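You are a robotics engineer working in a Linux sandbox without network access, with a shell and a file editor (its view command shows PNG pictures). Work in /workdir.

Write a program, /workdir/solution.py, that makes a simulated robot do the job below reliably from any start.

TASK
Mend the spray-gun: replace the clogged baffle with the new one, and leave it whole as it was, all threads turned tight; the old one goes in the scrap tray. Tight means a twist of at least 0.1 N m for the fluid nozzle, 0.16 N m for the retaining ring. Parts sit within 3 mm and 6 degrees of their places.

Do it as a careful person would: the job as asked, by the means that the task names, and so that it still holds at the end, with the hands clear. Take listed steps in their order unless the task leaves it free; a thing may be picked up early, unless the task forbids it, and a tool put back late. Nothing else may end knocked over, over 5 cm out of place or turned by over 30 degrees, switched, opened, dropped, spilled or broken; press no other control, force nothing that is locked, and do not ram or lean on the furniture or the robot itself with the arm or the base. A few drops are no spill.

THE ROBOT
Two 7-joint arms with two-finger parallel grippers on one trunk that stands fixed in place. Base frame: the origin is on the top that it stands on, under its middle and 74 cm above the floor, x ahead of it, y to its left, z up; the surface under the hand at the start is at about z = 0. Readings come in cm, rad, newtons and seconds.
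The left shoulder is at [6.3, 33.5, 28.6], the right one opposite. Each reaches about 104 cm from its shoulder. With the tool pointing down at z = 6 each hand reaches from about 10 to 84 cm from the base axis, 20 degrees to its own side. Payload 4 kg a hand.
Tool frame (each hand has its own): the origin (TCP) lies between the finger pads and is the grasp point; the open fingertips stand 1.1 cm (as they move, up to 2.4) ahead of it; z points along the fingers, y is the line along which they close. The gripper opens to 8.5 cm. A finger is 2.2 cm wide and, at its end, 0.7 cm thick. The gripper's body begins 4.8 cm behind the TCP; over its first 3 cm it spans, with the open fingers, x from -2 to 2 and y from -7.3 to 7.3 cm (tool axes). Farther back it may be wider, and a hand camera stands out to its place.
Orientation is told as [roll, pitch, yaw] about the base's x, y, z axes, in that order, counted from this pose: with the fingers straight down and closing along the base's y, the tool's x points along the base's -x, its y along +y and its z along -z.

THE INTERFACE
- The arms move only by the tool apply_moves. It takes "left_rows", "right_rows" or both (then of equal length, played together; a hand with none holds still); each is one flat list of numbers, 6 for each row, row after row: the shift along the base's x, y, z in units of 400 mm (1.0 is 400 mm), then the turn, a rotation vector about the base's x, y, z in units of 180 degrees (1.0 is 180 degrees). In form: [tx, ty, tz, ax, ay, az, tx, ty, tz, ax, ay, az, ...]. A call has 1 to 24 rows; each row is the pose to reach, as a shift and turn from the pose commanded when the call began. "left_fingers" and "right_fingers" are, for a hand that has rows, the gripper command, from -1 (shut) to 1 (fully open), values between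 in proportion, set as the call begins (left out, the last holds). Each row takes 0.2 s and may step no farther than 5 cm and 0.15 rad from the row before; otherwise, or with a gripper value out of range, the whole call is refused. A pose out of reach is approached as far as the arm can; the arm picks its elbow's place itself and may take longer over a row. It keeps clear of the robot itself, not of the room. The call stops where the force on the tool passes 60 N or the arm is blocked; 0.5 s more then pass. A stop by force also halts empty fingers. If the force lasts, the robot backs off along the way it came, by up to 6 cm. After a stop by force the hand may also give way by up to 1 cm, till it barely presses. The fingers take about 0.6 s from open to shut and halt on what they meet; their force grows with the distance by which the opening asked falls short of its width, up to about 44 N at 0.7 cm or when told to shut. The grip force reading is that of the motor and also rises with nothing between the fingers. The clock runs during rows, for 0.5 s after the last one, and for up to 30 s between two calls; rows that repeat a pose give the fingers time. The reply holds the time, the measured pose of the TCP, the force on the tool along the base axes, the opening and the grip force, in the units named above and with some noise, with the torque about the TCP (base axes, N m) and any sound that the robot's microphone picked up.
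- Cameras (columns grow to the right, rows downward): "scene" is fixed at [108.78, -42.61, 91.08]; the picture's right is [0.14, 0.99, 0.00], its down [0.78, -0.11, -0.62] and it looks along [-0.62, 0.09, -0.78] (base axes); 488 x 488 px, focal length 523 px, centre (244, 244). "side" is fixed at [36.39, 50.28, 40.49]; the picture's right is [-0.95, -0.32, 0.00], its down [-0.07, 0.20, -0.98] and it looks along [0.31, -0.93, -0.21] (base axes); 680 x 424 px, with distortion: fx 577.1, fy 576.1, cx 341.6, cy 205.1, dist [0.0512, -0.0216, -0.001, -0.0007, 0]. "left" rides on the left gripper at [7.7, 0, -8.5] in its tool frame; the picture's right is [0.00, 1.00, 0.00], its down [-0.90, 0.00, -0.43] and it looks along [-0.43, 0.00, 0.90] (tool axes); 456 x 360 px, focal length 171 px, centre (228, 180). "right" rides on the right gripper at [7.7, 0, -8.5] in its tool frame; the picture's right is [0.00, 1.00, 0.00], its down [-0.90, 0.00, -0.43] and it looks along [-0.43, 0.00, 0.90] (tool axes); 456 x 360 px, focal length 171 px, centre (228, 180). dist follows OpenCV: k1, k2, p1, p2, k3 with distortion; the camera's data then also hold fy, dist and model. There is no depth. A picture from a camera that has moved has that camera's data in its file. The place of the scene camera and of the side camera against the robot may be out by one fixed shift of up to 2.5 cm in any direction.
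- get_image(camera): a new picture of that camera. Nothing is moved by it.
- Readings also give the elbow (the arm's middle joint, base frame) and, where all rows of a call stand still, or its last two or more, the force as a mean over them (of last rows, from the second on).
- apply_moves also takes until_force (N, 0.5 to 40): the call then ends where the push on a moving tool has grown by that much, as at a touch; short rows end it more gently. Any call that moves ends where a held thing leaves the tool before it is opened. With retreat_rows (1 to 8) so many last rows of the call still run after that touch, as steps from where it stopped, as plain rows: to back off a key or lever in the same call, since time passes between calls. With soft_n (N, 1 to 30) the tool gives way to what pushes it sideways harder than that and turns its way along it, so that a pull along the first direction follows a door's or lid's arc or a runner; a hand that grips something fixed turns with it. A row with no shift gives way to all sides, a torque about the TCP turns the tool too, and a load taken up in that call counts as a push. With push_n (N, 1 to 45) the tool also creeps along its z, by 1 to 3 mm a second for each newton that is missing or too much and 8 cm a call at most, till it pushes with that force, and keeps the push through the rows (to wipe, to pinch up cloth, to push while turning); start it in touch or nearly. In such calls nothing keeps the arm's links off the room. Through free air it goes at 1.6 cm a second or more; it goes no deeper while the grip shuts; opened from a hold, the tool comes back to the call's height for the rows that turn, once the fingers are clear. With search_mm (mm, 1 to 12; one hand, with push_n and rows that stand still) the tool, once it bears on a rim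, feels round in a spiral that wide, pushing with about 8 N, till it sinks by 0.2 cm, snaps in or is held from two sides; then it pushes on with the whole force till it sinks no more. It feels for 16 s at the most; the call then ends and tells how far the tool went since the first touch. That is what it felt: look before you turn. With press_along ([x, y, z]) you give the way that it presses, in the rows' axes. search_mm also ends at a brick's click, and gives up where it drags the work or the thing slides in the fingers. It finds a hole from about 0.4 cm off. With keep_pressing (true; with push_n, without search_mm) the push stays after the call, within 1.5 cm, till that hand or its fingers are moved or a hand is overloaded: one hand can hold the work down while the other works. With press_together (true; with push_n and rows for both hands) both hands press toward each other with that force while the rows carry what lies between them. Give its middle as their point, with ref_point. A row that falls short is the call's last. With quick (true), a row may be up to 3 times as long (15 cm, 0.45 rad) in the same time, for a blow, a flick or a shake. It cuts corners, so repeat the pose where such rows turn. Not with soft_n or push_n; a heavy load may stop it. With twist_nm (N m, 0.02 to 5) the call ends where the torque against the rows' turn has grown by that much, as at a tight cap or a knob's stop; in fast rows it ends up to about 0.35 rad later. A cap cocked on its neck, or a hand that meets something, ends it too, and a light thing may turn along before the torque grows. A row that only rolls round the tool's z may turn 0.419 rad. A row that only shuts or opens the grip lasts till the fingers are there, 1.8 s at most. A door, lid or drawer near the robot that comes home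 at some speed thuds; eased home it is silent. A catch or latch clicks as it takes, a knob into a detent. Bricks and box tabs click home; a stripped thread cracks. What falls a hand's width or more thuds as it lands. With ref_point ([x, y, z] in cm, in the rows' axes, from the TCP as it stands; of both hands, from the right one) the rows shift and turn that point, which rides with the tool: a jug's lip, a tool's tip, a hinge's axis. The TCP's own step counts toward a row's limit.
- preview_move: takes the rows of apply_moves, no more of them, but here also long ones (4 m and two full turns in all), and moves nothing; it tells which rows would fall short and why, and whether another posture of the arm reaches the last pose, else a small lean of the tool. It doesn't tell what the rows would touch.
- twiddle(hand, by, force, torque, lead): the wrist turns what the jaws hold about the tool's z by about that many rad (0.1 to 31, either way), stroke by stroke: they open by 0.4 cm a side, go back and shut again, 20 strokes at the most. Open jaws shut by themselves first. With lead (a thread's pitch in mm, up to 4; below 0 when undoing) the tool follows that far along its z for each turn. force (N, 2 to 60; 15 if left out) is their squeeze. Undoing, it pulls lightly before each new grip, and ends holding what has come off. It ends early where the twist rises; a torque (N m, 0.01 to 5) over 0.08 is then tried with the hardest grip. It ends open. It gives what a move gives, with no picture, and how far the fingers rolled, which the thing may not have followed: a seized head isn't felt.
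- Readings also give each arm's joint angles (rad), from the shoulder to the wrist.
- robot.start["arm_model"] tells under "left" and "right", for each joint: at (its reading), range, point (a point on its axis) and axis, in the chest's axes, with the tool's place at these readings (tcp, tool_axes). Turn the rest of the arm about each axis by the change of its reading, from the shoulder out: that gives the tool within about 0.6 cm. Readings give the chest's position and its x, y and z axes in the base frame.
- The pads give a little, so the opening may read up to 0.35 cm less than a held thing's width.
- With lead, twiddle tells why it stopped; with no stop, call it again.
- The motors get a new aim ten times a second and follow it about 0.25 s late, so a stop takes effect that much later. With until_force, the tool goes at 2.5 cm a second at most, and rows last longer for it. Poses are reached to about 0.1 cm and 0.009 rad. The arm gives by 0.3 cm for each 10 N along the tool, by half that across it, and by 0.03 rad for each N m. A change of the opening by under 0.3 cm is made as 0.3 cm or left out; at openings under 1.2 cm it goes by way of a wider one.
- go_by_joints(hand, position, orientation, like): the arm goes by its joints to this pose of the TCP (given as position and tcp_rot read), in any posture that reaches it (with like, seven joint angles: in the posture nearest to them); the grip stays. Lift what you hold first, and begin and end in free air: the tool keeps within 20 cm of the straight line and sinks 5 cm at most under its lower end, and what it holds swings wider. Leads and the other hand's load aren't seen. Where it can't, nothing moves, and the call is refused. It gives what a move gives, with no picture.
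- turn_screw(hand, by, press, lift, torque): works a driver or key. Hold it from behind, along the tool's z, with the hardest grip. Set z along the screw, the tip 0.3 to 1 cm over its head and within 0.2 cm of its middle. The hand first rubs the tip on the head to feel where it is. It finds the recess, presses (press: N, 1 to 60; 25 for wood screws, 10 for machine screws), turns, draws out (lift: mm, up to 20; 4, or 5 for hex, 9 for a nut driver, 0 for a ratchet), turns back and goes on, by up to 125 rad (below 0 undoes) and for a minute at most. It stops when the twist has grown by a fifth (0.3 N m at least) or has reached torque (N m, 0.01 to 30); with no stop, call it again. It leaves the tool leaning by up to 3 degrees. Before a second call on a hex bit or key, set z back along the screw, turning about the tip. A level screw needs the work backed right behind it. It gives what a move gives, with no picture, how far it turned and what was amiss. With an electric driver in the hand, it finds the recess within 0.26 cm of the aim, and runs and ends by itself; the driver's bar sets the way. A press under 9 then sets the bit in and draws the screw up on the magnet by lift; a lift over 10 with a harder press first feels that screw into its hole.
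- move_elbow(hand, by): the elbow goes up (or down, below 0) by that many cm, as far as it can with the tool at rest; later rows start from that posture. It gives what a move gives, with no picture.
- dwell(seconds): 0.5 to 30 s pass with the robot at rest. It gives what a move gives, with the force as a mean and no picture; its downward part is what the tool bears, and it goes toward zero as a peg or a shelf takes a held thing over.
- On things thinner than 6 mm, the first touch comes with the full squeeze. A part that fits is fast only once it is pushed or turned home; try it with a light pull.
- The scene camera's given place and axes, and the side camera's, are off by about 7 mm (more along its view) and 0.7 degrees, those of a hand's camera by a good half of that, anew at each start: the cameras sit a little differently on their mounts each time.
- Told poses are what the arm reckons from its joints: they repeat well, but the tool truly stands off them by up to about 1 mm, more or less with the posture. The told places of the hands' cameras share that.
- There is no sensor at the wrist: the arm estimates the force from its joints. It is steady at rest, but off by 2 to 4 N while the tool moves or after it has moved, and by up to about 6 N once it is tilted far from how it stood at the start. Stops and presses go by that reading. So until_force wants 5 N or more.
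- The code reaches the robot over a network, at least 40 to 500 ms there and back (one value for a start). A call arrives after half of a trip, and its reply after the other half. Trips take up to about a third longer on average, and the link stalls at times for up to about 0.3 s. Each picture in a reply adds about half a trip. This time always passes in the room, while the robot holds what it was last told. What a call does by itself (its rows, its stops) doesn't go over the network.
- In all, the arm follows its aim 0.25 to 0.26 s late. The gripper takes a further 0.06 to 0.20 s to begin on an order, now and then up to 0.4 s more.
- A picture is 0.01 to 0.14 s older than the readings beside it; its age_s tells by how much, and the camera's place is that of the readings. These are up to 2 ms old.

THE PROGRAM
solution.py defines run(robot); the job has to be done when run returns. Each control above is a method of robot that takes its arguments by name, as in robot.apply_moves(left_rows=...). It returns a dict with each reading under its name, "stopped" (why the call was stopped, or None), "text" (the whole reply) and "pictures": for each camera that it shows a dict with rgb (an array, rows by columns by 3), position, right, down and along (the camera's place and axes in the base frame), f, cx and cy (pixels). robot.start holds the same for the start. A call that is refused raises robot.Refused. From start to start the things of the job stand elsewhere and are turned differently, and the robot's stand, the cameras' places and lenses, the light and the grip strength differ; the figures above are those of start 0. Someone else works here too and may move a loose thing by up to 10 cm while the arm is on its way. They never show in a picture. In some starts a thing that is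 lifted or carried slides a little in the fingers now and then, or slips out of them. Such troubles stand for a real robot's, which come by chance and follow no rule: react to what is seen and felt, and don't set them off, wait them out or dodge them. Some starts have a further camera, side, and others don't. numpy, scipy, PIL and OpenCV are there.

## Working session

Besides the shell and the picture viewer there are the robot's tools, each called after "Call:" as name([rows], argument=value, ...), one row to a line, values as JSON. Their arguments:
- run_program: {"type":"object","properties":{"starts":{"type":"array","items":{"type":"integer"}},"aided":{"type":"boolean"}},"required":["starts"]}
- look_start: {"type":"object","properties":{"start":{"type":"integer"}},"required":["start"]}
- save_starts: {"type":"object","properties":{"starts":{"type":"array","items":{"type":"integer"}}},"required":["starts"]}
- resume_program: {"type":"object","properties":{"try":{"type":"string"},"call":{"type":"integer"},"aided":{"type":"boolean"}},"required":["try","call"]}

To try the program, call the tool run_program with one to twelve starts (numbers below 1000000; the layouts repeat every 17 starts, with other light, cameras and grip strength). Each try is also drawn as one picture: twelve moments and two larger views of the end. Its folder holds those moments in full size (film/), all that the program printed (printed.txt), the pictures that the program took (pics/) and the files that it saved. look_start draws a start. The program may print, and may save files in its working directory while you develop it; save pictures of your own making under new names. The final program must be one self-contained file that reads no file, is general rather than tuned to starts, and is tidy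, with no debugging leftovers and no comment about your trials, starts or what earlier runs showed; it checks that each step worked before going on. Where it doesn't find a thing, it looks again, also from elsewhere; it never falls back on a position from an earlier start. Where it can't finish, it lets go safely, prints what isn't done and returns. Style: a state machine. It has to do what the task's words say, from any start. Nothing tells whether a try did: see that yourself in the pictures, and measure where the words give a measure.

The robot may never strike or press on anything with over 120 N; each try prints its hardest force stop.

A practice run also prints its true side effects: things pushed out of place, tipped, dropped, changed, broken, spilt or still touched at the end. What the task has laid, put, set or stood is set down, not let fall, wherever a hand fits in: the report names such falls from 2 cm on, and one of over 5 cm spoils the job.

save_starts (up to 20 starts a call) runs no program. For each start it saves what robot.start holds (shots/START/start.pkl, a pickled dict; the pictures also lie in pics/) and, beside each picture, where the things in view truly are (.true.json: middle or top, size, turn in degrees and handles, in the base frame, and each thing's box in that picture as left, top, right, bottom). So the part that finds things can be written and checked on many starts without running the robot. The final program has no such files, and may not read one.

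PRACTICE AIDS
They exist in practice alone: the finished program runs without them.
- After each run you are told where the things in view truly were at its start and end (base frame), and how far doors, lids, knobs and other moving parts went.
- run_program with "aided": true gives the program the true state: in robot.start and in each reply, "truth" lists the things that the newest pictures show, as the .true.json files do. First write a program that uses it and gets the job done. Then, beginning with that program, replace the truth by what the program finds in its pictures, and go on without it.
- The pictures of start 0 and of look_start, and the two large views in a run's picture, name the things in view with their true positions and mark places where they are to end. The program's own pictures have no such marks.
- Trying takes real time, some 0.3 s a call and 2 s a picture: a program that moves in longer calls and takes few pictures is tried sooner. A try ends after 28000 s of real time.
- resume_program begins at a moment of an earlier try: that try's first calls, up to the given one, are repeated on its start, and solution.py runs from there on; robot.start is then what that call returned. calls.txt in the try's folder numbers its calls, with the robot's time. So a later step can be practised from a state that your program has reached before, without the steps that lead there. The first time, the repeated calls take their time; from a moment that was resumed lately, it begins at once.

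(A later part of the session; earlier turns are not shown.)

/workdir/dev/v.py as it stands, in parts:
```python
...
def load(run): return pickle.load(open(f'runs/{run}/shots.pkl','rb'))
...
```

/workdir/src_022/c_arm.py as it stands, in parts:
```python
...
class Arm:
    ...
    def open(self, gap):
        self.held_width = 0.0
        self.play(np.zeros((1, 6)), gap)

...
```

```bash
cd /workdir && sed -n 420,760p src/d_job.py
```

```text
                if part.undone > np.pi:
                    break
                self.let_go(part.seat)
                return State.NEXT_STEP
        return State.UNSCREW    # it binds too early or not at all, so the thread has not taken properly

    def inspect(self):
        """See that the head is whole and its horns stand as they did; then clear the hand."""
        if abs(self.horn_error()) > 4.5 * DEG:
            self.plan = [(self.cap, State.ALIGN), (self.ring, State.TIGHTEN)]
            return State.NEXT_STEP
        self.arm.move(self.arm.aim.at_height(LOOKOUT_Z), WIDE_OPEN)
        return State.DONE

    # Looking

    def look(self):
        """A new view. It also tells how a held part sits in the fingers now."""
        part, view = self.part, self.eye.look()
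        if self.arm.held_width:
            guess = view.hand @ self.hold
            slide = {self.ring: 0.2, self.cap: 0.2, self.nozzle: 0.1}.get(part, 0)
            ways = np.vstack([leeway((0.25, 0.05, slide), axes=view.hand.axes),
                              leeway((0, 0, 0), (0, 0, 8 * (part is self.cap)), guess.axes)])
            pose, score = fit(part.shape, guess, [view], ways)
            if score > 0.35:
                self.hold = view.hand.inverse() @ pose
            view = view.without([pose.carry(part.shape.points)])
        return view

    def match(self, thing, guess, views, slack):
        """The best pose of a thing within about slack of a guess, and its score."""
        roll, floor, tint = 20 if thing.period else 0, -np.inf, thing.tint
        if not guess.erect:
            ways = np.vstack([leeway((0, 0, 0), (0, 0, roll), guess.axes), leeway((slack, slack, 0.05), (0, 0, 15))])
        else:
            ways = leeway((slack, slack, 0), (0, 0, roll))
            if thing is self.nozzle and self.at_home(guess):
                floor = guess.z + 1.5
            elif thing is self.cap and self.ring.mounted:
                floor, tint = self.ring.level + 2.6, None
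        pose, score = fit(thing.shape, guess, views, ways, floor)
        tinted = tint is None or max(view.contrast(pose.carry(thing.spot), tint) for view in views) > 0.15
        return pose, score * tinted

    def expect(self, thing, view, slack):
        """See a thing close to where it should be."""
        pose, score = self.match(thing, thing.pose, [view], slack)
        if score < 0.4:
            raise Lost(thing)
        thing.pose = pose

    def notice(self, thing, views, near=None):
        """Find a thing in the views, however it has come to lie; True if it is found."""
        found, places, cue = [], [near], thing.tint
        if near is None:
            if thing in self.parts and self.part:
                homes = [self.gun.at_height(thing.level)] + [self.block.pose] * (thing is self.nozzle)
                found = [self.match(thing, home @ leaning(turn, 0), views, 0.35 * thing.radius)
                         for home in homes for turn in (0, thing.period / 2)]
            if thing in self.parts and thing is not self.new:   # it was on the gun when the lookouts saw the board
                cue = CHANGED
            others = [box.corners for box in self.gun_boxes() + self.part_boxes(thing)]
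            views = [view.without(others) for view in views]
            places = spots(views, cue, thing.radius, Box(self.board, -50, 50, -24, 30, 1, 1))
        for x, y, _ in places:
            place = np.array([x, y, self.ground(x, y) if thing in self.parts else BOARD_Z])
            found += [self.match(thing, thing.shape.resting(axes, place), views, max(0.25 * thing.radius, 0.5))
                      for axes in thing.attitudes()]
        pose, _ = best((pose, score * self.trust(thing, pose, views, cue)) for pose, score in found if score > 0.45)
        if pose:
            thing.pose, thing.mounted = pose, pose.z > HEAD_Z - 1
        return pose is not None

    def trust(self, thing, pose, views, cue):
        """How far a match is to be believed: the gun's bare top and other parts have rims that mislead."""
        trust = 0.7 ** sum(apart(pose, doubt) < 2 for doubt in self.doubted)
        if pose.z > HEAD_Z - 1:
            return 0.4 * trust
        if cue is not CHANGED:
            return trust
        if any(box.clearance(pose.carry(thing.shape.middle)) < 0.3 for box in self.part_boxes(thing)):
            return 0.1 * trust
        return trust * np.mean(sorted(view.contrast(pose.carry(thing.spot), cue) for view in views)[-2:])

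    def seek(self, thing):
        """Look for a thing from the survey's lookouts, and then from further along the board."""
        arm = self.arm
        for aside in (0, -15, 15):
            views = self.overview = []
            for hand, earlier in self.lookouts[::1 if arm.wrist < 0 else -1]:
                self.travel(hand.shifted(aside * self.board.axes[:, 0]), None if arm.held_width else WIDE_OPEN)
                views.append(self.look())
                views[-1].compare(earlier)
            gun_seen = self.follow_gun(views)
            if thing in self.parts and self.tray.pose:  # a falling part may have knocked the tray
                self.notice(self.tray, views)
            if gun_seen if thing is self.seat else self.notice(thing, views):
                return
        raise Stuck(f"the {thing.name} is not to be seen")

    def follow_gun(self, views):
        """See whether the gun has been moved, and with it all that is on it; True if it is in sight."""
        guesses = [self.gun.shifted([x, y, 0]) for x, y in product(range(-8, 9, 4), repeat=2)]
        pose, score = best_fit(PLATE, guesses, views, leeway((1.5, 1.5, 0), (0, 0, 8)))
        if score > 0.8 and (apart(pose, self.gun) > 0.7 or abs(wrap(pose.yaw - self.gun.yaw)) > 3 * DEG):
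            for thing in self.parts + [self.seat]:
                if thing.mounted:
                    thing.pose = pose @ self.gun.inverse() @ thing.pose
            self.gun = pose
        return score > 0.8

    def horn_error(self):
        """Look at the head: by how much the cap is turned from how it stood."""
        self.travel(upright(self.gun.place, self.work_yaw()).at_height(21), self.ring.width + PLAY)
        view = self.look()
        for part in (self.ring, self.cap):
            self.expect(part, view, 0.2)
        return wrap(self.cap.pose.yaw - self.gun.yaw - self.cap_yaw, np.pi)

    # The room on the board

    def at_home(self, pose):
        """Whether a pose is on the gun's axis or in the block's hole."""
        return min(apart(pose, self.gun), apart(pose, self.block.pose)) < 0.5

    def gun_boxes(self):
        return [Box(self.gun, *bounds) for bounds in GUN_BOXES]

    def plate_box(self):
        return Box(self.gun, -5.5, 12.5, -6, 6, 0, PLATE_Z - BOARD_Z)

    def part_boxes(self, without):
        return [Box(part.pose, *[-part.radius, part.radius] * 2, 0, 2 * part.shape.middle[2])
                for part in self.parts if part.pose and not part.mounted and part is not without]

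    def grounds(self):
        """What a part can lie on: the board, the gun's plate, the block and the tray's floor."""
        return [Box(self.board, -36, 36, -16, 16, -10, 0), self.plate_box(),
                Box(self.block.pose, -2.5, 2.5, -2.5, 2.5, 0, BLOCK_Z - BOARD_Z),
                Box(self.tray.pose, -5.5, 5.5, -4.3, 4.3, 0, TRAY_FLOOR_Z - BOARD_Z)]

    def ground(self, x, y):
        return max((box.corners[:, 2].max() for box in self.grounds() if box.spans(x, y)), default=0.0)

    def obstacles(self):
        """What else the hand must keep off while it handles the part."""
        leaflet = Box(self.board @ Pose(18 * ACROSS, spin(-22 * DEG * AHEAD)), -60, 60, 0, 40, -5, 28)
        walls = [Box(self.tray.pose, x - dx, x + dx, y - dy, y + dy, 0, 2.5) for side in (-1, 1)
                 for x, y, dx, dy in ((5.3 * side, 0, 0.2, 4.3), (0, 4.1 * side, 5.5, 0.2))]
        return self.gun_boxes() + self.part_boxes(self.part) + walls + [leaflet] + self.clutter

    def free_spots(self):
        """A few places on the board with room all round and in easy reach, the best first."""
        obstacles = self.obstacles() + self.grounds()[1:]

        def merit(local):
            place = self.board.carry(local)
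            room = min(*(box.clearance(place) for box in obstacles), 36 - abs(local[0]), 16 - abs(local[1]), 10.0)
            return room - 0.1 * abs(np.linalg.norm((place - self.arm.shoulder)[:2]) - 48)

        chosen = []
        for local in sorted(product(range(-30, 31), range(-12, 13), [0]), key=merit, reverse=True):
            spot = self.board @ Pose(local)
            if all(apart(spot, other) > 6 for other in chosen) and self.arm.reaches(spot.at_height(TRAVEL_Z)):
                chosen.append(spot)
        return chosen[:4]

    def roomiest(self, choices):
        """Of choices, each with a cost and poses of the hand, the one in reach with the most room for its cost."""
        outline, obstacles = hand_outline(self.part.width + PLAY), self.obstacles() + self.grounds()
        merits = {}
        for choice, (cost, *hands) in choices.items():
            points = np.vstack([hand.carry(outline) for hand in hands])
            rooms = np.array([box.clearance(points) for box in obstacles])
            cost += sum(2 + 5 * alike(hands[0], pose) for pose in self.blocked if apart(hands[0], pose) < 3)
            if all(map(self.arm.reaches, hands)) and rooms[:len(GUN_BOXES)].min() > 0:
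                merits[choice] = (np.minimum(rooms, 2) + 10 * np.minimum(rooms, 0.2)).sum() - cost
        if not merits:
            raise Stuck(f"the place of the {self.part.name} is out of reach")
        return max(merits, key=merits.get)

    # Poses of the hand

    def work_yaw(self):
        """The hand's yaw at the gun: the fingers close along the gun, with the wrist near its middle."""
        middle = self.arm.middle_yaw(self.gun)
        return middle + wrap(self.gun.yaw + 90 * DEG - middle, np.pi)

    def detour(self, yaw):
        return 0.3 * abs(wrap(yaw - self.work_yaw()))

    def yaws(self, pose):
        yaws = self.work_yaw() + np.arange(24) * 15 * DEG
        return yaws[np.abs(wrap(yaws - self.arm.middle_yaw(pose))) <= Arm.SWING]

    def choose_grip(self, part):
        """The hand's yaw and lean for taking the part, best in line with it."""
        if part.mounted:
            if part.thread and self.errand is not State.TIGHTEN:
                return self.arm.middle_yaw(part.pose) - 120 * DEG, 0
            return self.work_yaw(), 0
        choices = {}
        for yaw, lean in product(self.yaws(part.pose), LEANS):
            hand = self.hand_at(part, yaw, lean)
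            if abs(wrap(hand.yaw - yaw)) <= 7.5 * DEG:
                hold = hand.inverse() @ part.pose
                cost = (self.detour(yaw) + abs(lean) + 4 * (not hold.erect)
                        + 4 * shortfall(hold) + 4 * (shortfall(hold) > part.rights))
                choices[yaw, lean] = cost, hand
        return self.roomiest(choices)

    def hand_at(self, part, yaw, lean):
        """The hand's pose for gripping a part, at the nearest yaw that suits its shape."""
        pose, axis = part.pose, part.pose.axes[:, 2]
        if abs(axis[2]) < 0.9:
            yaw += wrap(np.arctan2(axis[1], axis[0]) - yaw, np.pi)
        elif part.period:
            yaw += wrap(pose.yaw + 90 * DEG - yaw, min(part.period, 90 * DEG))
        hand, length = leaning(yaw, lean), finger_length(part.width)
        if hand.erect and pose.erect:
            return hand.shifted(pose.carry(part.reach * UP))
        hand = hand.shifted(pose.carry(1.1 * part.shape.middle)) @ Pose((length - 0.45) * UP)
        tips = hand.carry(rectangle(-length, -1.1, 1.1, 0))[:, 2].min()
        return hand.shifted(max(pose.carry(part.shape.points)[:, 2].min() + 0.3 - tips, 0) * UP)

    def can_stand(self):
        return shortfall(self.hold) <= self.part.rights

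    def hand_over(self, goal, yaw, tilt=0.0):
        """The hand's pose that rests the held part on goal."""
        hand = leaning(yaw, lean_for(self.hold, tilt))
        held = hand @ self.hold
        return hand.shifted(self.part.shape.resting(held.axes, goal.place).place - held.place)

    # Handling

    def travel(self, hand, gap=None):
        """Go to a pose in free air: upright over the top of the gun, unless it is close by."""
        arm, here = self.arm, self.arm.aim
        if apart(here, hand) > 3.5 or abs(here.z - hand.z) > 8 or not alike(here, hand):
            if here.z < CLEAR_Z:
                if not here.erect:
                    arm.move(arm.drawn_in(here.shifted(4 * UP)))
                arm.move(arm.drawn_in(upright(here.place, here.yaw).at_height(TRAVEL_Z)))
            arm.raise_elbow()
            if hand.z < CLEAR_Z:
                arm.move(arm.drawn_in(upright(hand.place, hand.yaw).at_height(TRAVEL_Z)), gap)
                arm.raise_elbow()
        (self.descend if hand.z < CLEAR_Z else arm.move)(arm.drawn_in(hand), gap)
        arm.raise_elbow()

    def descend(self, hand, gap=None):
        """Go down to a pose, ready to stop. Where something is in the way, note it and go back."""
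        arm, start = self.arm, self.arm.aim
        if not arm.go(hand, gap, step=0.8, until_force=11) and np.linalg.norm(arm.pose.place - hand.place) > 0.35:
            self.blocked.append(hand)
            arm.move(start)
            raise Blocked

    def wind(self, angle, spare=0.0, **options):
        """Turn the gripped part along its thread, with a new grip whenever the wrist runs out.

        spare is how much of the wrist's range must be left at the end.
        """
        arm, part, sense, left = self.arm, self.part, np.sign(angle), abs(angle)
        while left > 1e-3:
            room = Arm.SWING - sense * arm.wrist
            if room < min(left + spare, 100 * DEG):
                sixth = 60 * DEG
                back = sixth * min(np.ceil((left + spare - room) / sixth), (2 * Arm.SWING - room + 10 * DEG) // sixth)
                arm.open(part.width + PLAY)
                if not (arm.roll(-sense * back) and arm.close(part.width)):
                    raise Lost
                continue
            stroke, before = sense * min(left, room), arm.wrist
            ended = arm.roll(stroke, stroke / TURN * part.pitch, **options)
            turned = stroke if ended else arm.wrist - before
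            part.undone += turned
            part.pose = (part.pose @ leaning(turned, 0)).at_height(part.level)
            left = left - abs(stroke) if ended else 0

    def comes_off(self):
        """Pull lightly on the gripped part; if it holds, go back."""
        start, z = self.arm.aim, self.arm.pose.z
        self.arm.go(start.at_height(z + 1.0), step=0.1, until_force=9)
        if self.arm.pose.z > z + 0.6:
            return True
        self.arm.go(start.at_height(z))
        return False

    def insert(self, goal, yaw, entry):
        """Lower the part to goal past the height entry, feeling for the way where it meets a rim."""
        arm, hand = self.arm, self.hand_over(goal, yaw)
        clear = hand.shifted((entry - goal.z + 0.6) * UP)
        height = clear.z
        for peck in PECKS:
            aim = hand @ Pose(peck)
            arm.move(aim.at_height(height))
            arm.touch(aim.shifted(-0.7 * UP))
            if arm.pose.z < hand.z + 0.35:
                return True
            height = arm.pose.z + 0.5
        arm.move(clear)
        return False

    def set_down(self, spot, yaw, tilt):
        hand = self.hand_over(spot, yaw, tilt)
        self.descend(hand.shifted(1.2 * UP))
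        for _ in range(3):
            self.arm.touch(hand.shifted(-0.8 * UP))
            if self.arm.pose.z < hand.z + 0.4:
                break
        self.let_go(spot.z)

    def let_go(self, z):
        """Open the fingers and see that the part stands there, with its foot at height z."""
        arm, part = self.arm, self.part
        pose = arm.pose @ self.hold
        part.pose = upright(pose.place, pose.yaw).at_height(z)
        arm.open(part.width + PLAY)
        if not (pose.erect and arm.pose.erect):     # it may have come to rest any way up
            raise Lost
        self.expect(part, self.look(), 0.25)


def run(robot):
    Job(robot).run()
```

```bash
cd /workdir && cat src/b_see.py; sed -n 170,180p src/c_arm.py; ls dev runs; cat dev/wrap.py dev/drop.py dev/cyc.py
```

```text
# -------------------------------------------------------------------- seeing

class View:
    """A picture with its camera, and the hand that is in its foreground."""

    def __init__(self, picture, hand=None, gap=0.0):
        self.told = told_camera(picture)
        self.camera = self.told
        self.hand, self.gap = hand, gap
        self.focal = picture["f"]
        self.centre = np.array([picture["cx"], picture["cy"]]) - 0.5
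        rgb = np.asarray(picture["rgb"], np.float32) + 10
        self.colour = np.dstack([np.log(cv2.GaussianBlur(rgb, (0, 0), 0.8)), np.zeros_like(rgb[..., 0])])
        self.open = np.zeros(rgb.shape[:2], np.uint8)
        self.open[2:int(0.82 * len(rgb)) if hand else -2, 2:-2] = 1
        grey = np.sqrt(rgb).mean(2, keepdims=True)
        self.vivid = cv2.GaussianBlur(grey + 5 * cv2.GaussianBlur(np.sqrt(rgb) - grey, (0, 0), 1), (0, 0), 0.6)
        # Edge strength with the doubled angle of its direction, so that it does
        # not matter which side of an edge is the lighter one.
        fine = cv2.resize(self.vivid, None, fx=2, fy=2, interpolation=cv2.INTER_CUBIC)
        dy, dx = np.gradient(fine, 0.5, axis=(0, 1))
        energy = (dx * dx + dy * dy).sum(2) + 1e-6
        weight = np.log1p(energy / 0.09) / (2 * energy)
        self.fields = {0: np.dstack([(dy * dy - dx * dx).sum(2) * weight, -2 * (dx * dy).sum(2) * weight])}

    def project(self, points):
        local = (points - self.camera.place) @ self.camera.axes
        return self.focal * local[..., :2] / np.maximum(local[..., 2:], 0.1) + self.centre

    @staticmethod
    def sample(image, pixels):
        grid = np.clip(pixels, -9, 9999).astype(np.float32).reshape(-1, *pixels.shape[-2:])
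        return cv2.remap(image, grid, None, cv2.INTER_LINEAR).reshape(pixels.shape[:-1] + image.shape[2:])

    def compare(self, earlier):
        """Note where the picture differs from an earlier one, taking all in it to lie in the board's plane."""
        rows, columns = np.indices(self.open.shape)
        rays = np.dstack([(np.dstack([columns, rows]) - self.centre) / self.focal, np.ones_like(rows)])
        depth = (self.camera.z - BOARD_Z) / np.maximum(-rays @ self.camera.axes[2], 0.1)
        pixels = earlier.project(self.camera.carry(rays * depth[..., None]))
        before, valid = self.sample(earlier.vivid, pixels), self.sample(earlier.open, pixels) > 0
        exposure = np.linalg.lstsq(before[valid], self.vivid[valid], rcond=None)[0]
        change = np.tanh(np.linalg.norm(self.vivid - before @ exposure, axis=2) / 6) * valid
        self.colour[..., 3] = cv2.morphologyEx(change, cv2.MORPH_OPEN, np.ones((3, 3)))

    def patch(self, points):
        outline = cv2.convexHull(self.project(points).round().astype(np.int32))
        return cv2.fillConvexPoly(np.zeros_like(self.open), outline, 1)

    def without(self, things):
        """The view less what lies behind these things, each given as points that span it."""
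        view = copy(self)
        for points in things:
            view.open = view.open * (cv2.dilate(self.patch(points), np.ones((3, 3))) == 0)
        return view

    def shows(self, points):
        """Which points are in the picture and not behind the fingers."""
        shown = self.sample(self.open, self.project(points)) > 0
        if self.hand:
            eye, points = (self.hand.inverse().carry(p) for p in (self.camera.place, points))
            for x in np.linspace(-1.9, 1.9, 11):
                share = (x - eye[0]) / np.maximum(points[..., 0] - eye[0], 1e-3)
                crossing = eye + (points - eye) * share[..., None]
                aside = np.abs(crossing[..., 1]) - self.gap / 2
                above = crossing[..., 2] + finger_length(self.gap)
                shown &= ~((share < 1) & (above > (0 if abs(x) < 1.2 else 4.5))
                           & (aside > 0.05) & (aside < np.interp(above, [3, 4, 6], [0.8, 2, 5])))
        return shown

    def edges(self, shape, pose, floor=-np.inf):
        edges = shape.edges(pose.inverse().carry(self.camera.place))
        points = pose.carry(edges[:, :3])
        return edges[self.shows(points) & (points[:, 2] > floor)]

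    def match(self, points, tangents, blur=0):
        """How strongly the picture has an edge along each tangent."""
        if blur not in self.fields:
            self.fields[blur] = cv2.resize(cv2.GaussianBlur(self.fields[0], (0, 0), 2 * blur), None, fx=0.5, fy=0.5)
        pixels = self.project(points)
        x, y = np.moveaxis(unit(self.project(points + 0.01 * tangents) - pixels), -1, 0)
        field = self.sample(self.fields[blur], pixels if blur else 2 * pixels + 0.5)
        return field[..., 0] * (x * x - y * y) + field[..., 1] * 2 * x * y

    def contrast(self, points, tint):
        """By how much the thing that these points span has more of a tint than what is round it."""
        patch = self.patch(points)
        around = cv2.dilate(patch, np.ones((15, 15))) - cv2.dilate(patch, np.ones((5, 5)))
        inside, outside = (self.colour[mask * self.open > 0] @ tint for mask in (patch, around))
        if not (len(inside) and len(outside)):
            return 0.0
        return np.percentile(inside, 70) - np.median(outside)

    def ripple(self, points, count):
        """How strongly it gets dark and light again, count times, along a closed line of points."""
        darkness = self.sample(self.colour @ DARK, self.project(points))
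        return abs(np.fft.rfft(darkness)[count]) / len(points)

    def bare(self, points):
        """Whether the area that these points span is all of one colour."""
        tints = self.colour[self.patch(points) * self.open > 0] @ np.c_[BLUE, GREEN, BRASS]
        return not len(tints) or np.percentile(np.abs(tints - np.median(tints, 0)).max(1), 97) < 0.35


def told_camera(picture):
    return Pose(picture["position"], np.c_[picture["right"], picture["down"], picture["along"]])


def finger_length(gap):
    """How far the fingertips stand ahead of the TCP."""
    return np.interp(gap, [0, 4, 6, 8.5], [2.4, 2.2, 1.85, 1.1])


def leeway(shift, turn=(0, 0, 0), axes=np.eye(3)):
    """The ways in which a pose may be off: shifts along and turns (in degrees) about axes."""
    sizes = np.r_[shift, np.multiply(turn, DEG)]
    return (sizes[:, None] * np.kron(np.eye(2), axes.T))[sizes > 0]


def fit(shape, guess, views, ways, floor=-np.inf, blurs=(2, 2, 1, 1, 0.5, 0, 0, 0, 0, 0, 0)):
    """The pose near guess at which the shape's edges lie best on those of the views, and its score."""
    random = np.random.default_rng(0)
    mean, spread = np.zeros(len(ways)), np.eye(len(ways))
    weights = np.log(21 / np.arange(1, 21))
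    pose, score = guess, 0.0
    for index, blur in enumerate(blurs):
        if index % 3 == 0:
            outlines = [view.edges(shape, pose, floor) for view in views]
            if sum(map(len, outlines)) < 0.2 * len(shape.creases):
                return guess, 0.0
        draws = np.vstack([mean, random.multivariate_normal(mean, spread, 160 if index else 480)])
        axes = guess.axes
        for amounts, way in zip(draws.T, ways):
            axes = spin(np.outer(amounts, way[3:])) @ axes
        places = guess.carry(shape.middle) + draws @ ways[:, :3] - axes @ shape.middle
        rows = axes.transpose(0, 2, 1)
        scores = np.hstack([view.match(edges[:, :3] @ rows + places[:, None], edges[:, 3:] @ rows, blur)
                            for view, edges in zip(views, outlines) if len(edges)]).mean(1)
        elite = np.argsort(0.006 * (draws ** 2).sum(1) - scores)[:len(weights)]
        pose, score = Pose(places[elite[0]], axes[elite[0]]), scores[elite[0]]
        step = np.average(draws[elite], 0, weights) - mean
        spread = 0.8 * np.cov(draws[elite].T, aweights=weights) + 0.2 * spread + 0.3 * np.outer(step, step)
        mean = mean + step
    return pose, score


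def best(found):
    return max(found, key=lambda find: find[1], default=(None, 0.0))


def best_fit(shape, guesses, views, ways):
    return best(fit(shape, guess, views, ways) for guess in guesses)


def spots(views, tint, radius, area, count=5):
    """The places in a level area where a disc stands out most by its tint."""
    x, y = np.meshgrid(*(np.arange(*bounds, radius / 4) for bounds in area.bounds[:2]))
    grid = area.frame.carry(np.dstack([x, y, np.full_like(x, area.bounds[2, 0])]))
    distance = np.hypot(*np.mgrid[-7:8, -7:8])
    kernels = [part / part.sum() for part in (distance <= 4, (distance > 5.2) & (distance <= 7.2))]
    total, seen = np.zeros_like(x), np.zeros_like(x)
    for view in views:
        shown = view.shows(grid).astype(float)
        tinted = view.sample(view.colour @ tint, view.project(grid)) * shown
        shares = [cv2.filter2D(shown, -1, kernel) for kernel in kernels]
        inside, outside = (cv2.filter2D(tinted, -1, kernel) / np.maximum(share, 0.1)
                           for kernel, share in zip(kernels, shares))
        valid = np.minimum(*shares) > 0.4
        seen += valid
        total += np.clip(inside - outside, -1, 1) * valid
    total /= seen + 1
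    places = []
    while len(places) < count and total.max() > 0.04:
        places.append(grid.reshape(-1, 3)[total.argmax()])
        total[np.linalg.norm(grid - places[-1], axis=2) < 2 * radius] = 0
    return places


def find_head(view, around, reach):
    """The likeliest pose of the gun's head, a brass cap in a blue ring, and its score."""
    found = []
    for tint, z, radius in ((BLUE, 1.8, 2.2), (BRASS, 4.0, 1.2)):
        area = Box(Pose(around).at_height(HEAD_Z), -reach, reach, -reach, reach, z, z)
        for place in spots([view], tint, radius, area):
            guesses = [upright(place, yaw).at_height(HEAD_Z) for yaw in (0, 60 * DEG, 120 * DEG)]
            pose, score = best_fit(HEAD, guesses, [view], leeway((0.8, 0.8, 0), (0, 0, 25)))
            ring, cap = (np.median(view.sample(view.colour @ BLUE, view.project(pose.carry(points))))
                         for points in (circle(2.6, 1.85, 24), circle(4.06, 0.8, 24)))
            found.append((pose, score * np.clip((ring - cap) / 0.8, 0, 1)))
    return best(found)


    boxes = [(-4.5, 4.5, -4.5, 4.5, 9, 36), (3.5, 5.8, -2, 2, 8.8, 13.2),
             (-9.8, -4, -1.5, 1.5, 7.8, 12), (-9, -3, -4.6, 4.6, 13.5, 16.5)]
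    for side in (-1, 1):
        boxes += [(-1.1, 1.1, side * inner, side * (inner + 1.3), -finger_length(gap), 2.5),
                  (-2, 2, side * inner, side * (inner + 2.6), 2.5, 6), (-2, 2, 0, side * 7, 6, 10)]
    return np.vstack([list(product(*(np.linspace(a, b, int(abs(b - a) / 1.5) + 2)
                                     for a, b in np.reshape(box, (3, 2))))) for box in boxes])


dev:
b1.py
b2.py
ba0.py
c1.py
c2.py
cal.pkl
cam0.py
cyc.py
drop.py
e1.py
e2.py
e3.py
e4.py
e5.py
e6.py
e7.py
e8.py
ed.py
g.sh
l.py
lg.py
lib.py
mk.sh
mont.py
n1.py
n2.py
n3.py
n4.py
over.py
p.py
p1.py
p2.py
p3.py
p4.py
p5.py
p6.py
p7.py
pp.sh
q1.py
q2.py
q3.py
q4.py
q7.py
s.sh
se.py
sh.py
slide.py
slides.py
smoke.py
t1.py
tw.py
tw2.py
v.py
wrap.py
z.py

runs:
002_start1
003_start1
004_start1
005_start0
005_start5
006_start5
007_start2
007_start3
007_start4
007_start6
008_start0
008_start10
008_start13
008_start7
008_start8
008_start9
009_start8
010_start0
010_start1
010_start11
010_start12
010_start14
010_start2
010_start3
010_start4
010_start5
010_start6
010_start7
010_start9
011_start3
012_start3
013_start3
015_start0
015_start9
016_start0
016_start1
016_start10
016_start11
016_start12
016_start2
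016_start3
016_start4
016_start5
016_start6
016_start7
016_start8
017_start13
017_start14
017_start15
017_start16
017_start17
017_start18
017_start19
017_start20
017_start21
017_start22
017_start23
017_start27
018_start13
018_start14
018_start15
018_start16
018_start17
018_start18
018_start19
018_start20
018_start21
018_start23
019_start28
019_start29
019_start30
019_start31
019_start32
019_start33
019_start34
019_start35
019_start36
019_start37
019_start38
019_start39
020_start29
020_start31
020_start32
020_start34
020_start38
020_start39
020_start40
020_start41
020_start42
020_start43
021_start29
021_start31
021_start32
021_start34
021_start38
021_start39
021_start40
021_start41
021_start44
021_start45
022_start100
022_start101
022_start102
022_start103
022_start104
022_start105
022_start106
022_start107
022_start108
022_start109
023_start102
023_start104
023_start105
023_start106
024_start105
024_start106
024_start46
024_start47
024_start48
024_start49
024_start50
024_start51
025_start52
025_start53
025_start54
025_start55
025_start56
025_start57
025_start58
025_start59
025_start60
025_start61
026_start62
026_start63
026_start64
026_start65
026_start66
026_start67
026_start68
026_start69


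# ---- development logging (not part of the final program)
import pickle, time, traceback
Pose.tilt=property(lambda s:np.arccos(np.clip(s.axes[2,2],-1,1)))
class Spy:
    def __init__(self, robot):
        self.r=robot; self.start=robot.start; self.Refused=robot.Refused
        self.log=open('log.txt','w'); self.n=0; self.truth={}; self.shots=[]; self.job=None; self.state=''
        self.note(robot.start)
    def p(self,*a): print(*a,file=self.log)
    def note(self,reply):
        j=self.job
        for t in reply.get('truth') or []:
            o=self.truth.get(t['name']); self.truth[t['name']]=t
            if 'centre' not in t: continue
            if j and j.arm and j.arm.held_width and j.part and t['name']==j.part.name:
                if 'right_position' in reply:
                    h=Pose(reply['right_position'],Rotation.from_euler('xyz',reply['right_tcp_rot']).as_matrix())
                    self.p('      H',t['name'],h.inverse().carry(t['centre']).round(2),'tilt',t['tilt'],'yaw',round(wrap(t['yaw']-h.yaw/DEG,360)),t['yaw'],'at',t['centre'][:2],t['foot_top_z'])
            elif o and (np.abs(np.array(o['centre'])-t['centre']).max()>0.15 or abs(wrap(o['yaw']-t['yaw'],360))>1.5 or abs(o['tilt']-t['tilt'])>1):
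                self.p('      MOVED',t['name'],o['centre'],o['yaw'],'->',t['centre'],t['yaw'],'tilt',t['tilt'])
    def apply_moves(self,**k):
        r=self.r.apply_moves(**k); self.n+=1
        side='right' if 'right_rows' in k else 'left'; rows=k[side+'_rows']
        extra=[l[:90] for l in r['text'].split('\n') if not l.startswith(('left_','right_','chest','time_s','truth','right joints','left joints','hardest'))]
        who='/'.join(f.name for f in traceback.extract_stack()[-6:-2] if f.name not in('run','go','w'))
        self.p(f"{self.n} [{who}] t={r['time_s']} d={(np.array(rows[-6:-3])*40).round(2)} {rows[-1]*180:.0f} p={r[side+'_position']} e={(np.array(r[side+'_tcp_rot'])/DEG).round(1)} F={r[side+'_contact_force']} Mz={r[side+'_moment'][2]} gap={r[side+'_finger_gap']} sw={self.sw(r)} q7={r[side+'_joint angles'][6]}",*extra)
        self.note(r); return r
    def sw(self,r):
        a=self.job.eyes['right'].arm; h=Pose(r['right_position'],Rotation.from_euler('xyz',r['right_tcp_rot']).as_matrix())
        l=unit(a.stretch(h)); e=r['right_elbow']-a.shoulder; n=unit(np.cross(l,UP))
        return round(np.arctan2(e@n,e@np.cross(n,l))/DEG)
    def move_elbow(self,**k):
        r=self.r.move_elbow(**k); self.n+=1; self.p(self.n,'elbow',f'sw={self.sw(r)}',r['right_position'],r['time_s'],r['text'].split('\n')[-1][:80] if 'leant' in r['text'] else ''); return r
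    def get_image(self,camera):
        r=self.r.get_image(camera=camera); self.n+=1; self.p(self.n,'pic',len(self.shots),camera); self.note(r)
        j=self.job
        self.shots.append(dict(tag=self.state,cam=camera,pic=r['pictures'][camera],truth=dict(self.truth),fits=[],gap=j.arm.gap if j.arm else 0))
        return r
def run(robot):
    global fit
    np.set_printoptions(suppress=True,precision=2,linewidth=200)
    spy=Spy(robot); job=spy.job=Job(spy); t0=time.time(); trail=[]
    names={id(v):k for k,v in globals().items() if isinstance(v,Shape)}
    fit0=fit; last=[None]; plates=[]
    def fit(shape,guess,views,*a,**k):
        pose,score=fit0(shape,guess,views,*a,**k); last[0]=(pose,score)
        if shape is PLATE: plates.append(score)
        for v in views:
            if hasattr(v,'shot') and len(views)<3: v.shot['fits'].append((names.get(id(shape)),pose.place,pose.axes,score))
        return pose,score
    reg=Eye.register
    def register(self,view):
        reg(self,view)
        if not hasattr(view,'shot'): view.shot=spy.shots[-1]
        view.shot.update(camera=(view.camera.place,view.camera.axes),hand=(view.hand.place,view.hand.axes))
    Eye.register=register
    cal=Eye.calibrate
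    def calibrate(self,*a):
        r=cal(self,*a); e=self.told_mount.inverse()@self.mount
        spy.p('   CAL',r,e.place,Rotation.from_matrix(e.axes).as_rotvec()/DEG,self.told_mount.place,self.told_shift); return r
    Eye.calibrate=calibrate
    def hook(name,after):
        f=getattr(job,name)
        def w(*a,**k):
            try: r=f(*a,**k)
            except Lost: after(False,*a); raise
            after(True if r is None else r,*a); return r
        setattr(job,name,w)
    def vs(thing):
        t=spy.truth.get(thing.name)
        return f"true {t['centre']} yaw {t['yaw']} tilt {t['tilt']}" if t else ''
    def s_after(r,thing,view,*a):
        pose,score=last[0]
        spy.p('   SIGHT',thing.name,r,f'score {score:.2f}',pose.carry(thing.shape.middle),f'yaw {pose.yaw/DEG:.1f} tilt {pose.tilt/DEG:.0f}','tint',np.array([view.contrast(pose.carry(thing.shape.points),t) for t in (BLUE,GREEN,RED,BRASS,DARK)]),vs(thing))
    hook('expect',s_after)
    cands=[]
    hook('match',lambda r,*a: cands.append(r))
    n0=job.notice
    def notice(thing,views,near=None):
        cands.clear(); t=time.time()
        world={k:(v.pose.place,v.pose.axes,v.mounted) for k,v in vars(job).items() if isinstance(v,Thing) and v.pose and k not in('part','missing')}
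        spy.shots[-1].setdefault('notice',[]).append(dict(thing=thing.name,n=len(views),near=near,world=world,gun=(job.gun.place,job.gun.axes),board=(job.board.place,job.board.axes)))
        r=n0(thing,views,near); top=[]
        for p,sc in sorted(cands,key=lambda c:-c[1]):
            if all(np.linalg.norm(p.place-q.place)>1 for q,_ in top): top.append((p,sc))
        spy.p('   NOTICE',thing.name,r,thing.pose and (thing.pose.carry(thing.shape.middle),thing.pose.axes[:,2]),vs(thing),f'{time.time()-t:.0f}s')
        spy.p('      CANDS',*[f'{sc:.2f}@{p.carry(thing.shape.middle).round(1)}/{p.tilt/DEG:.0f}' for p,sc in top[:4]])
        return r
    job.notice=notice
    hook('look',lambda r: r and job.arm.held_width and spy.p('   HOLD mid',job.hold.carry(job.part.shape.middle),f'lean {job.hold.lean/DEG:.0f} yaw {job.hold.yaw/DEG:.1f} score {last[0][1]:.2f}'))
    hook('follow_gun',lambda r,v: spy.p('   GUN',r,job.gun.place,round(job.gun.yaw/DEG,1),round(max(plates[-25:]),2)))
    for s in State:
        if s is State.DONE: continue
        def w(f=getattr(job,s.name.lower()),s=s):
            spy.state=f"{s.name} {job.part.name if job.part else ''}"; spy.p('==',spy.state)
            trail.append('|' if s is State.NEXT_STEP else s.name[:3].lower()+('' if s.name in('GRIP','LIFT') else str(spy.n))); return f()
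        setattr(job,s.name.lower(),w)
    try:
        if 'prepare' in globals(): prepare(job,spy)
        job.run()
    except Exception: spy.p(traceback.format_exc()); print(traceback.format_exc()[-160:])
    finally:
        print(' '.join(t for t in trail if t not in('gri','lif')),f'real {time.time()-t0:.0f}')
        if spy.truth:
            for c in ('right','scene'): spy.get_image(c)
            print({k[:9]:(t['centre'],t['yaw'],t['tilt']) for k,t in spy.truth.items() if k in('fluid nozzle','clogged baffle','new baffle')})
        pickle.dump(spy.shots,open('shots.pkl','wb')); spy.log.close()


# ---- development only: lets parts fall so that the recovery can be practised
def prepare(job,spy):
    rng=np.random.default_rng(int(np.asarray(spy.start['pictures']['scene']['rgb'],np.int64).sum()))
    todo=[(getattr(job,k),ph) for k,ph in (CASES[i] for i in rng.choice(len(CASES),COUNT,replace=False))]
    lift=job.lift; cg=job.choose_grip
    def choose(part):
        global LEANS
        if (part,'side') in todo and not part.mounted:
            L=LEANS; LEANS=L[:1]
            try: return cg(part)
            except Stuck: pass
            finally: LEANS=L
        return cg(part)
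    job.choose_grip=choose
    def w():
        part,arm=job.part,job.arm
        phase=next((ph for p,ph in todo if p is part and (ph in('gun','home'))==part.mounted),None)
        if not phase: return lift()
        todo.remove((part,phase)); spy.p('   DROP',part.name,phase); print('DROP',part.name[:9],phase,spy.n,end='; ')
        if phase=='home':
            arm.go(arm.aim.shifted(rng.uniform(1.5,3)*UP),step=0.4,until_force=12)
        elif phase=='gun':
            lift(); a=rng.uniform(0,TURN); d=rng.uniform(0.8,3); arm.move(arm.aim.shifted([d*np.cos(a),d*np.sin(a),0]).at_height(23.5))
        elif phase=='high':
            lift(); arm.move(arm.aim.shifted(rng.uniform(5,12)*UP)@leaning(0,rng.uniform(-15,15)*DEG))
        else:
            lift(); arm.move(arm.aim.shifted(1.5*UP)@Pose([0.8*(part is job.nozzle),0,0]))
            yaw=arm.aim.yaw; at=(arm.aim@job.hold).carry(part.shape.middle)
            H={l:leaning(yaw,l*DEG).shifted(at)@Pose(1.8*UP) for l in (55,40,20,0)}
            with suppress(Stuck): arm.move(H[job.roomiest({l:(-abs(l)/15,h) for l,h in H.items()})])
        arm.play(np.zeros((2,6)),8.0); arm.move(arm.aim.shifted(5*UP)); arm.play(np.zeros((1,6)),0.0)
    job.lift=w


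# ---- development only: lets one part fall again and again so that the recovery can be practised
def prepare(job,spy):
    rng=np.random.default_rng(int(np.asarray(spy.start['pictures']['scene']['rgb'],np.int64).sum()))
    job.plan=job.plan[:3]+[(job.nozzle,State.REST)]*4
    job.inspect=lambda:State.DONE
    ns=job.next_step; lift=job.lift; armed=[False]
    def nxt():
        job.visits.clear(); job.blocked.clear(); armed[0]=len(job.plan)<=4; return ns()
    def w():
        part,arm=job.part,job.arm
        if not armed[0]: return lift()
        armed[0]=False; spy.p('   DROP',part.name)
        lift(); a=rng.uniform(0,TURN); d=rng.uniform(0.2,0.6)
        arm.move(arm.aim.shifted([d*np.cos(a),d*np.sin(a),rng.uniform(4,9)])@leaning(0,rng.uniform(-4,4)*DEG))
        arm.play(np.zeros((2,6)),6.0); arm.move(arm.aim.at_height(22)); arm.play(np.zeros((1,6)),0.0)
    job.lift=w; job.next_step=nxt
```

```bash
cd /workdir && python -c "
import pickle,numpy as np
np.set_printoptions(suppress=True,precision=3,linewidth=200)
s=pickle.load(open('shots/0/start.pkl','rb'))
for side in ('left','right'):
    m=s['arm_model'][side]
    for k,v in m.items(): print(side,k,np.array(v))
print([k for k in s])
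"; cat dev/g.sh; grep -n "out of reach" runs/026_start68/log.txt runs/026_start69/log.txt | cut -c1-400 | head
```

```text
left at [ 0.578  0.543 -0.261  0.921  0.135  1.692  2.355]
left range [[-3.054  3.054]
 [-2.199  2.199]
 [-3.054  3.054]
 [ 0.035  2.531]
 [-3.054  3.054]
 [-2.042  2.042]
 [-3.054  3.054]]
left point [[  6.    33.   -12.83]
 [  6.29  33.45   0.  ]
 [ 15.75  28.04  18.01]
 [ 24.41  21.66  36.1 ]
 [ 38.57   6.58  38.7 ]
 [ 45.99  -0.87  39.97]
 [ 45.97  -0.88  23.22]]
left axis [[ 0.     0.    -1.   ]
 [ 0.546  0.838  0.   ]
 [ 0.433 -0.282  0.856]
 [ 0.713  0.689 -0.134]
 [ 0.701 -0.703  0.12 ]
 [ 0.708  0.707 -0.   ]
 [-0.     0.    -1.   ]]
left slides [False False False False False False False]
left tcp [45.97 -0.88  9.02]
left tool_axes [[-1.    -0.001  0.   ]
 [-0.001  1.     0.   ]
 [-0.     0.    -1.   ]]
right at [-1.374 -0.264 -0.918  1.493 -0.215  1.809 -2.716]
right range [[-3.054  3.054]
 [-2.199  2.199]
 [-3.054  3.054]
 [ 0.035  2.531]
 [-3.054  3.054]
 [-2.042  2.042]
 [-3.054  3.054]]
right point [[  6.   -33.   -12.83]
 [  5.47 -33.11   0.  ]
 [  3.78 -27.85  20.32]
 [  2.99 -21.92  40.49]
 [ 21.76 -29.69  45.21]
 [ 31.16 -33.9   47.68]
 [ 31.12 -33.85  30.93]]
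right axis [[ 0.     0.     1.   ]
 [ 0.981  0.195  0.   ]
 [ 0.051 -0.256 -0.966]
 [ 0.446  0.871 -0.207]
 [-0.887  0.399 -0.233]
 [ 0.41   0.912  0.001]
 [ 0.003 -0.002  1.   ]]
right slides [False False False False False False False]
right tcp [ 31.08 -33.82  16.73]
right tool_axes [[-1.    -0.003  0.003]
 [-0.003  1.     0.002]
 [-0.003  0.002 -1.   ]]
['stopped', 'text', 'time_s', 'left_position', 'left_tcp_rot', 'left_contact_force', 'left_moment', 'left_finger_gap', 'left_grip_force', 'left_joint angles', 'left_elbow', 'right_position', 'right_tcp_rot', 'right_contact_force', 'right_moment', 'right_finger_gap', 'right_grip_force', 'right_joint angles', 'right_elbow', 'chest position', 'chest axes', 'pictures', 'arm_model']
#!/bin/sh
# g.sh RUN from to [pattern]
awk -v a=$2 -v b=$3 '/^[0-9]+ /{n=$1} n>=a && n<=b' runs/$1/log.txt | grep -E "${4:-.}" | sed -E 's/ sw=\S+ q7=\S+//; s/stopped in row ([0-9]+) .right hand.: (.{28}).*/STOP\1 \2/; s/ Mz=\S+//; s/tint \[[^]]*\]//; s/array//g; s/ t=\S+//; s/ +/ /g; s/\[ /[/g; s/fluid nozzle/noz/' | cut -c1-175
runs/026_start68/log.txt:295:179 [park/travel/move] t=450.4 d=[ 1.17  1.69 -0.01] 106 p=[40.82, -4.94, 23.42] e=[ -0.1   0.1 -82.8] F=[1.1, 0.1, 0.6] Mz=-0.13 gap=1.92 sw=105 q7=3.058 right hand out of reach, approached as far as the arm can: row 15 (row 15: joint 6, 7 at i
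runs/026_start68/log.txt:297:180 [park/travel/move] t=451.2 d=[0.14 0.12 0.08] 8 p=[40.71, -4.96, 23.42] e=[  0.5   0.2 -82.3] F=[1.0, 0.4, 0.2] Mz=-0.08 gap=1.92 sw=105 q7=3.06 right hand out of reach, approached as far as the arm can: row 1 (row 1: joint 6, 7 at its
runs/026_start68/log.txt:301:182 [park/travel/move] t=453.7 d=[0.25 0.14 0.08] 7 p=[40.54, -4.9, 23.39] e=[  0.4   0.2 -81.8] F=[0.9, 0.5, -0.1] Mz=-0.03 gap=1.92 sw=105 q7=3.063 right hand out of reach, approached as far as the arm can: row 1 (row 1: joint 6, 7 at its
runs/026_start68/log.txt:303:183 [park/travel/move] t=454.5 d=[0.42 0.08 0.11] 7 p=[40.55, -4.92, 23.39] e=[  0.4   0.2 -81.9] F=[0.8, 0.4, 0.1] Mz=-0.03 gap=1.92 sw=105 q7=3.063 right hand out of reach, approached as far as the arm can: row 1 (row 1: joint 6, 7 at its
runs/026_start68/log.txt:316:190 [give_up] t=482.6 d=[ 0.    0.   12.82] 0 p=[40.32, -4.86, 25.03] e=[  0.7   0.3 -82.2] F=[0.2, -0.4, 0.7] Mz=-0.07 gap=3.26 sw=105 q7=3.06 right hand out of reach, approached as far as the arm can: row 7 (row 7: joint 6, 7 at its
runs/026_start69/log.txt:289:176 [park/travel/move] t=423.7 d=[ 1.18  1.75 -0.  ] 105 p=[40.6, -5.01, 23.43] e=[ -0.1   0.1 -82.6] F=[0.8, -2.6, -1.6] Mz=0.1 gap=1.92 sw=106 q7=3.054 right hand out of reach, approached as far as the arm can: row 15 (row 15: joint 6, 7 at i
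runs/026_start69/log.txt:291:177 [park/travel/move] t=424.4 d=[0.19 0.14 0.07] 8 p=[40.59, -5.01, 23.43] e=[ -0.1   0.1 -82.1] F=[0.6, -2.4, -0.7] Mz=0.13 gap=1.92 sw=106 q7=3.063 right hand out of reach, approached as far as the arm can: row 1 (row 1: joint 6, 7 at its
runs/026_start69/log.txt:295:179 [park/travel/move] t=426.7 d=[0.2  0.14 0.07] 7 p=[40.51, -5.04, 23.43] e=[  0.4   0.2 -81.6] F=[0.6, -1.6, -0.9] Mz=0.1 gap=1.92 sw=106 q7=3.063 right hand out of reach, approached as far as the arm can: row 1 (row 1: joint 6, 7 at its
runs/026_start69/log.txt:297:180 [park/travel/move] t=427.5 d=[0.28 0.17 0.07] 7 p=[40.39, -4.95, 23.43] e=[  0.4   0.1 -81.6] F=[0.2, -1.2, -0.5] Mz=0.12 gap=1.92 sw=105 q7=3.06 right hand out of reach, approached as far as the arm can: row 1 (row 1: joint 6, 7 at its
runs/026_start69/log.txt:310:187 [give_up] t=454.8 d=[ 0.   0.  12.8] -0 p=[40.14, -4.96, 25.1] e=[  0.4   0.2 -81.6] F=[0.9, -1.7, -0.9] Mz=-0.1 gap=3.28 sw=105 q7=3.065 right hand out of reach, approached as far as the arm can: row 7 (row 7: joint 6, 7 at its
```

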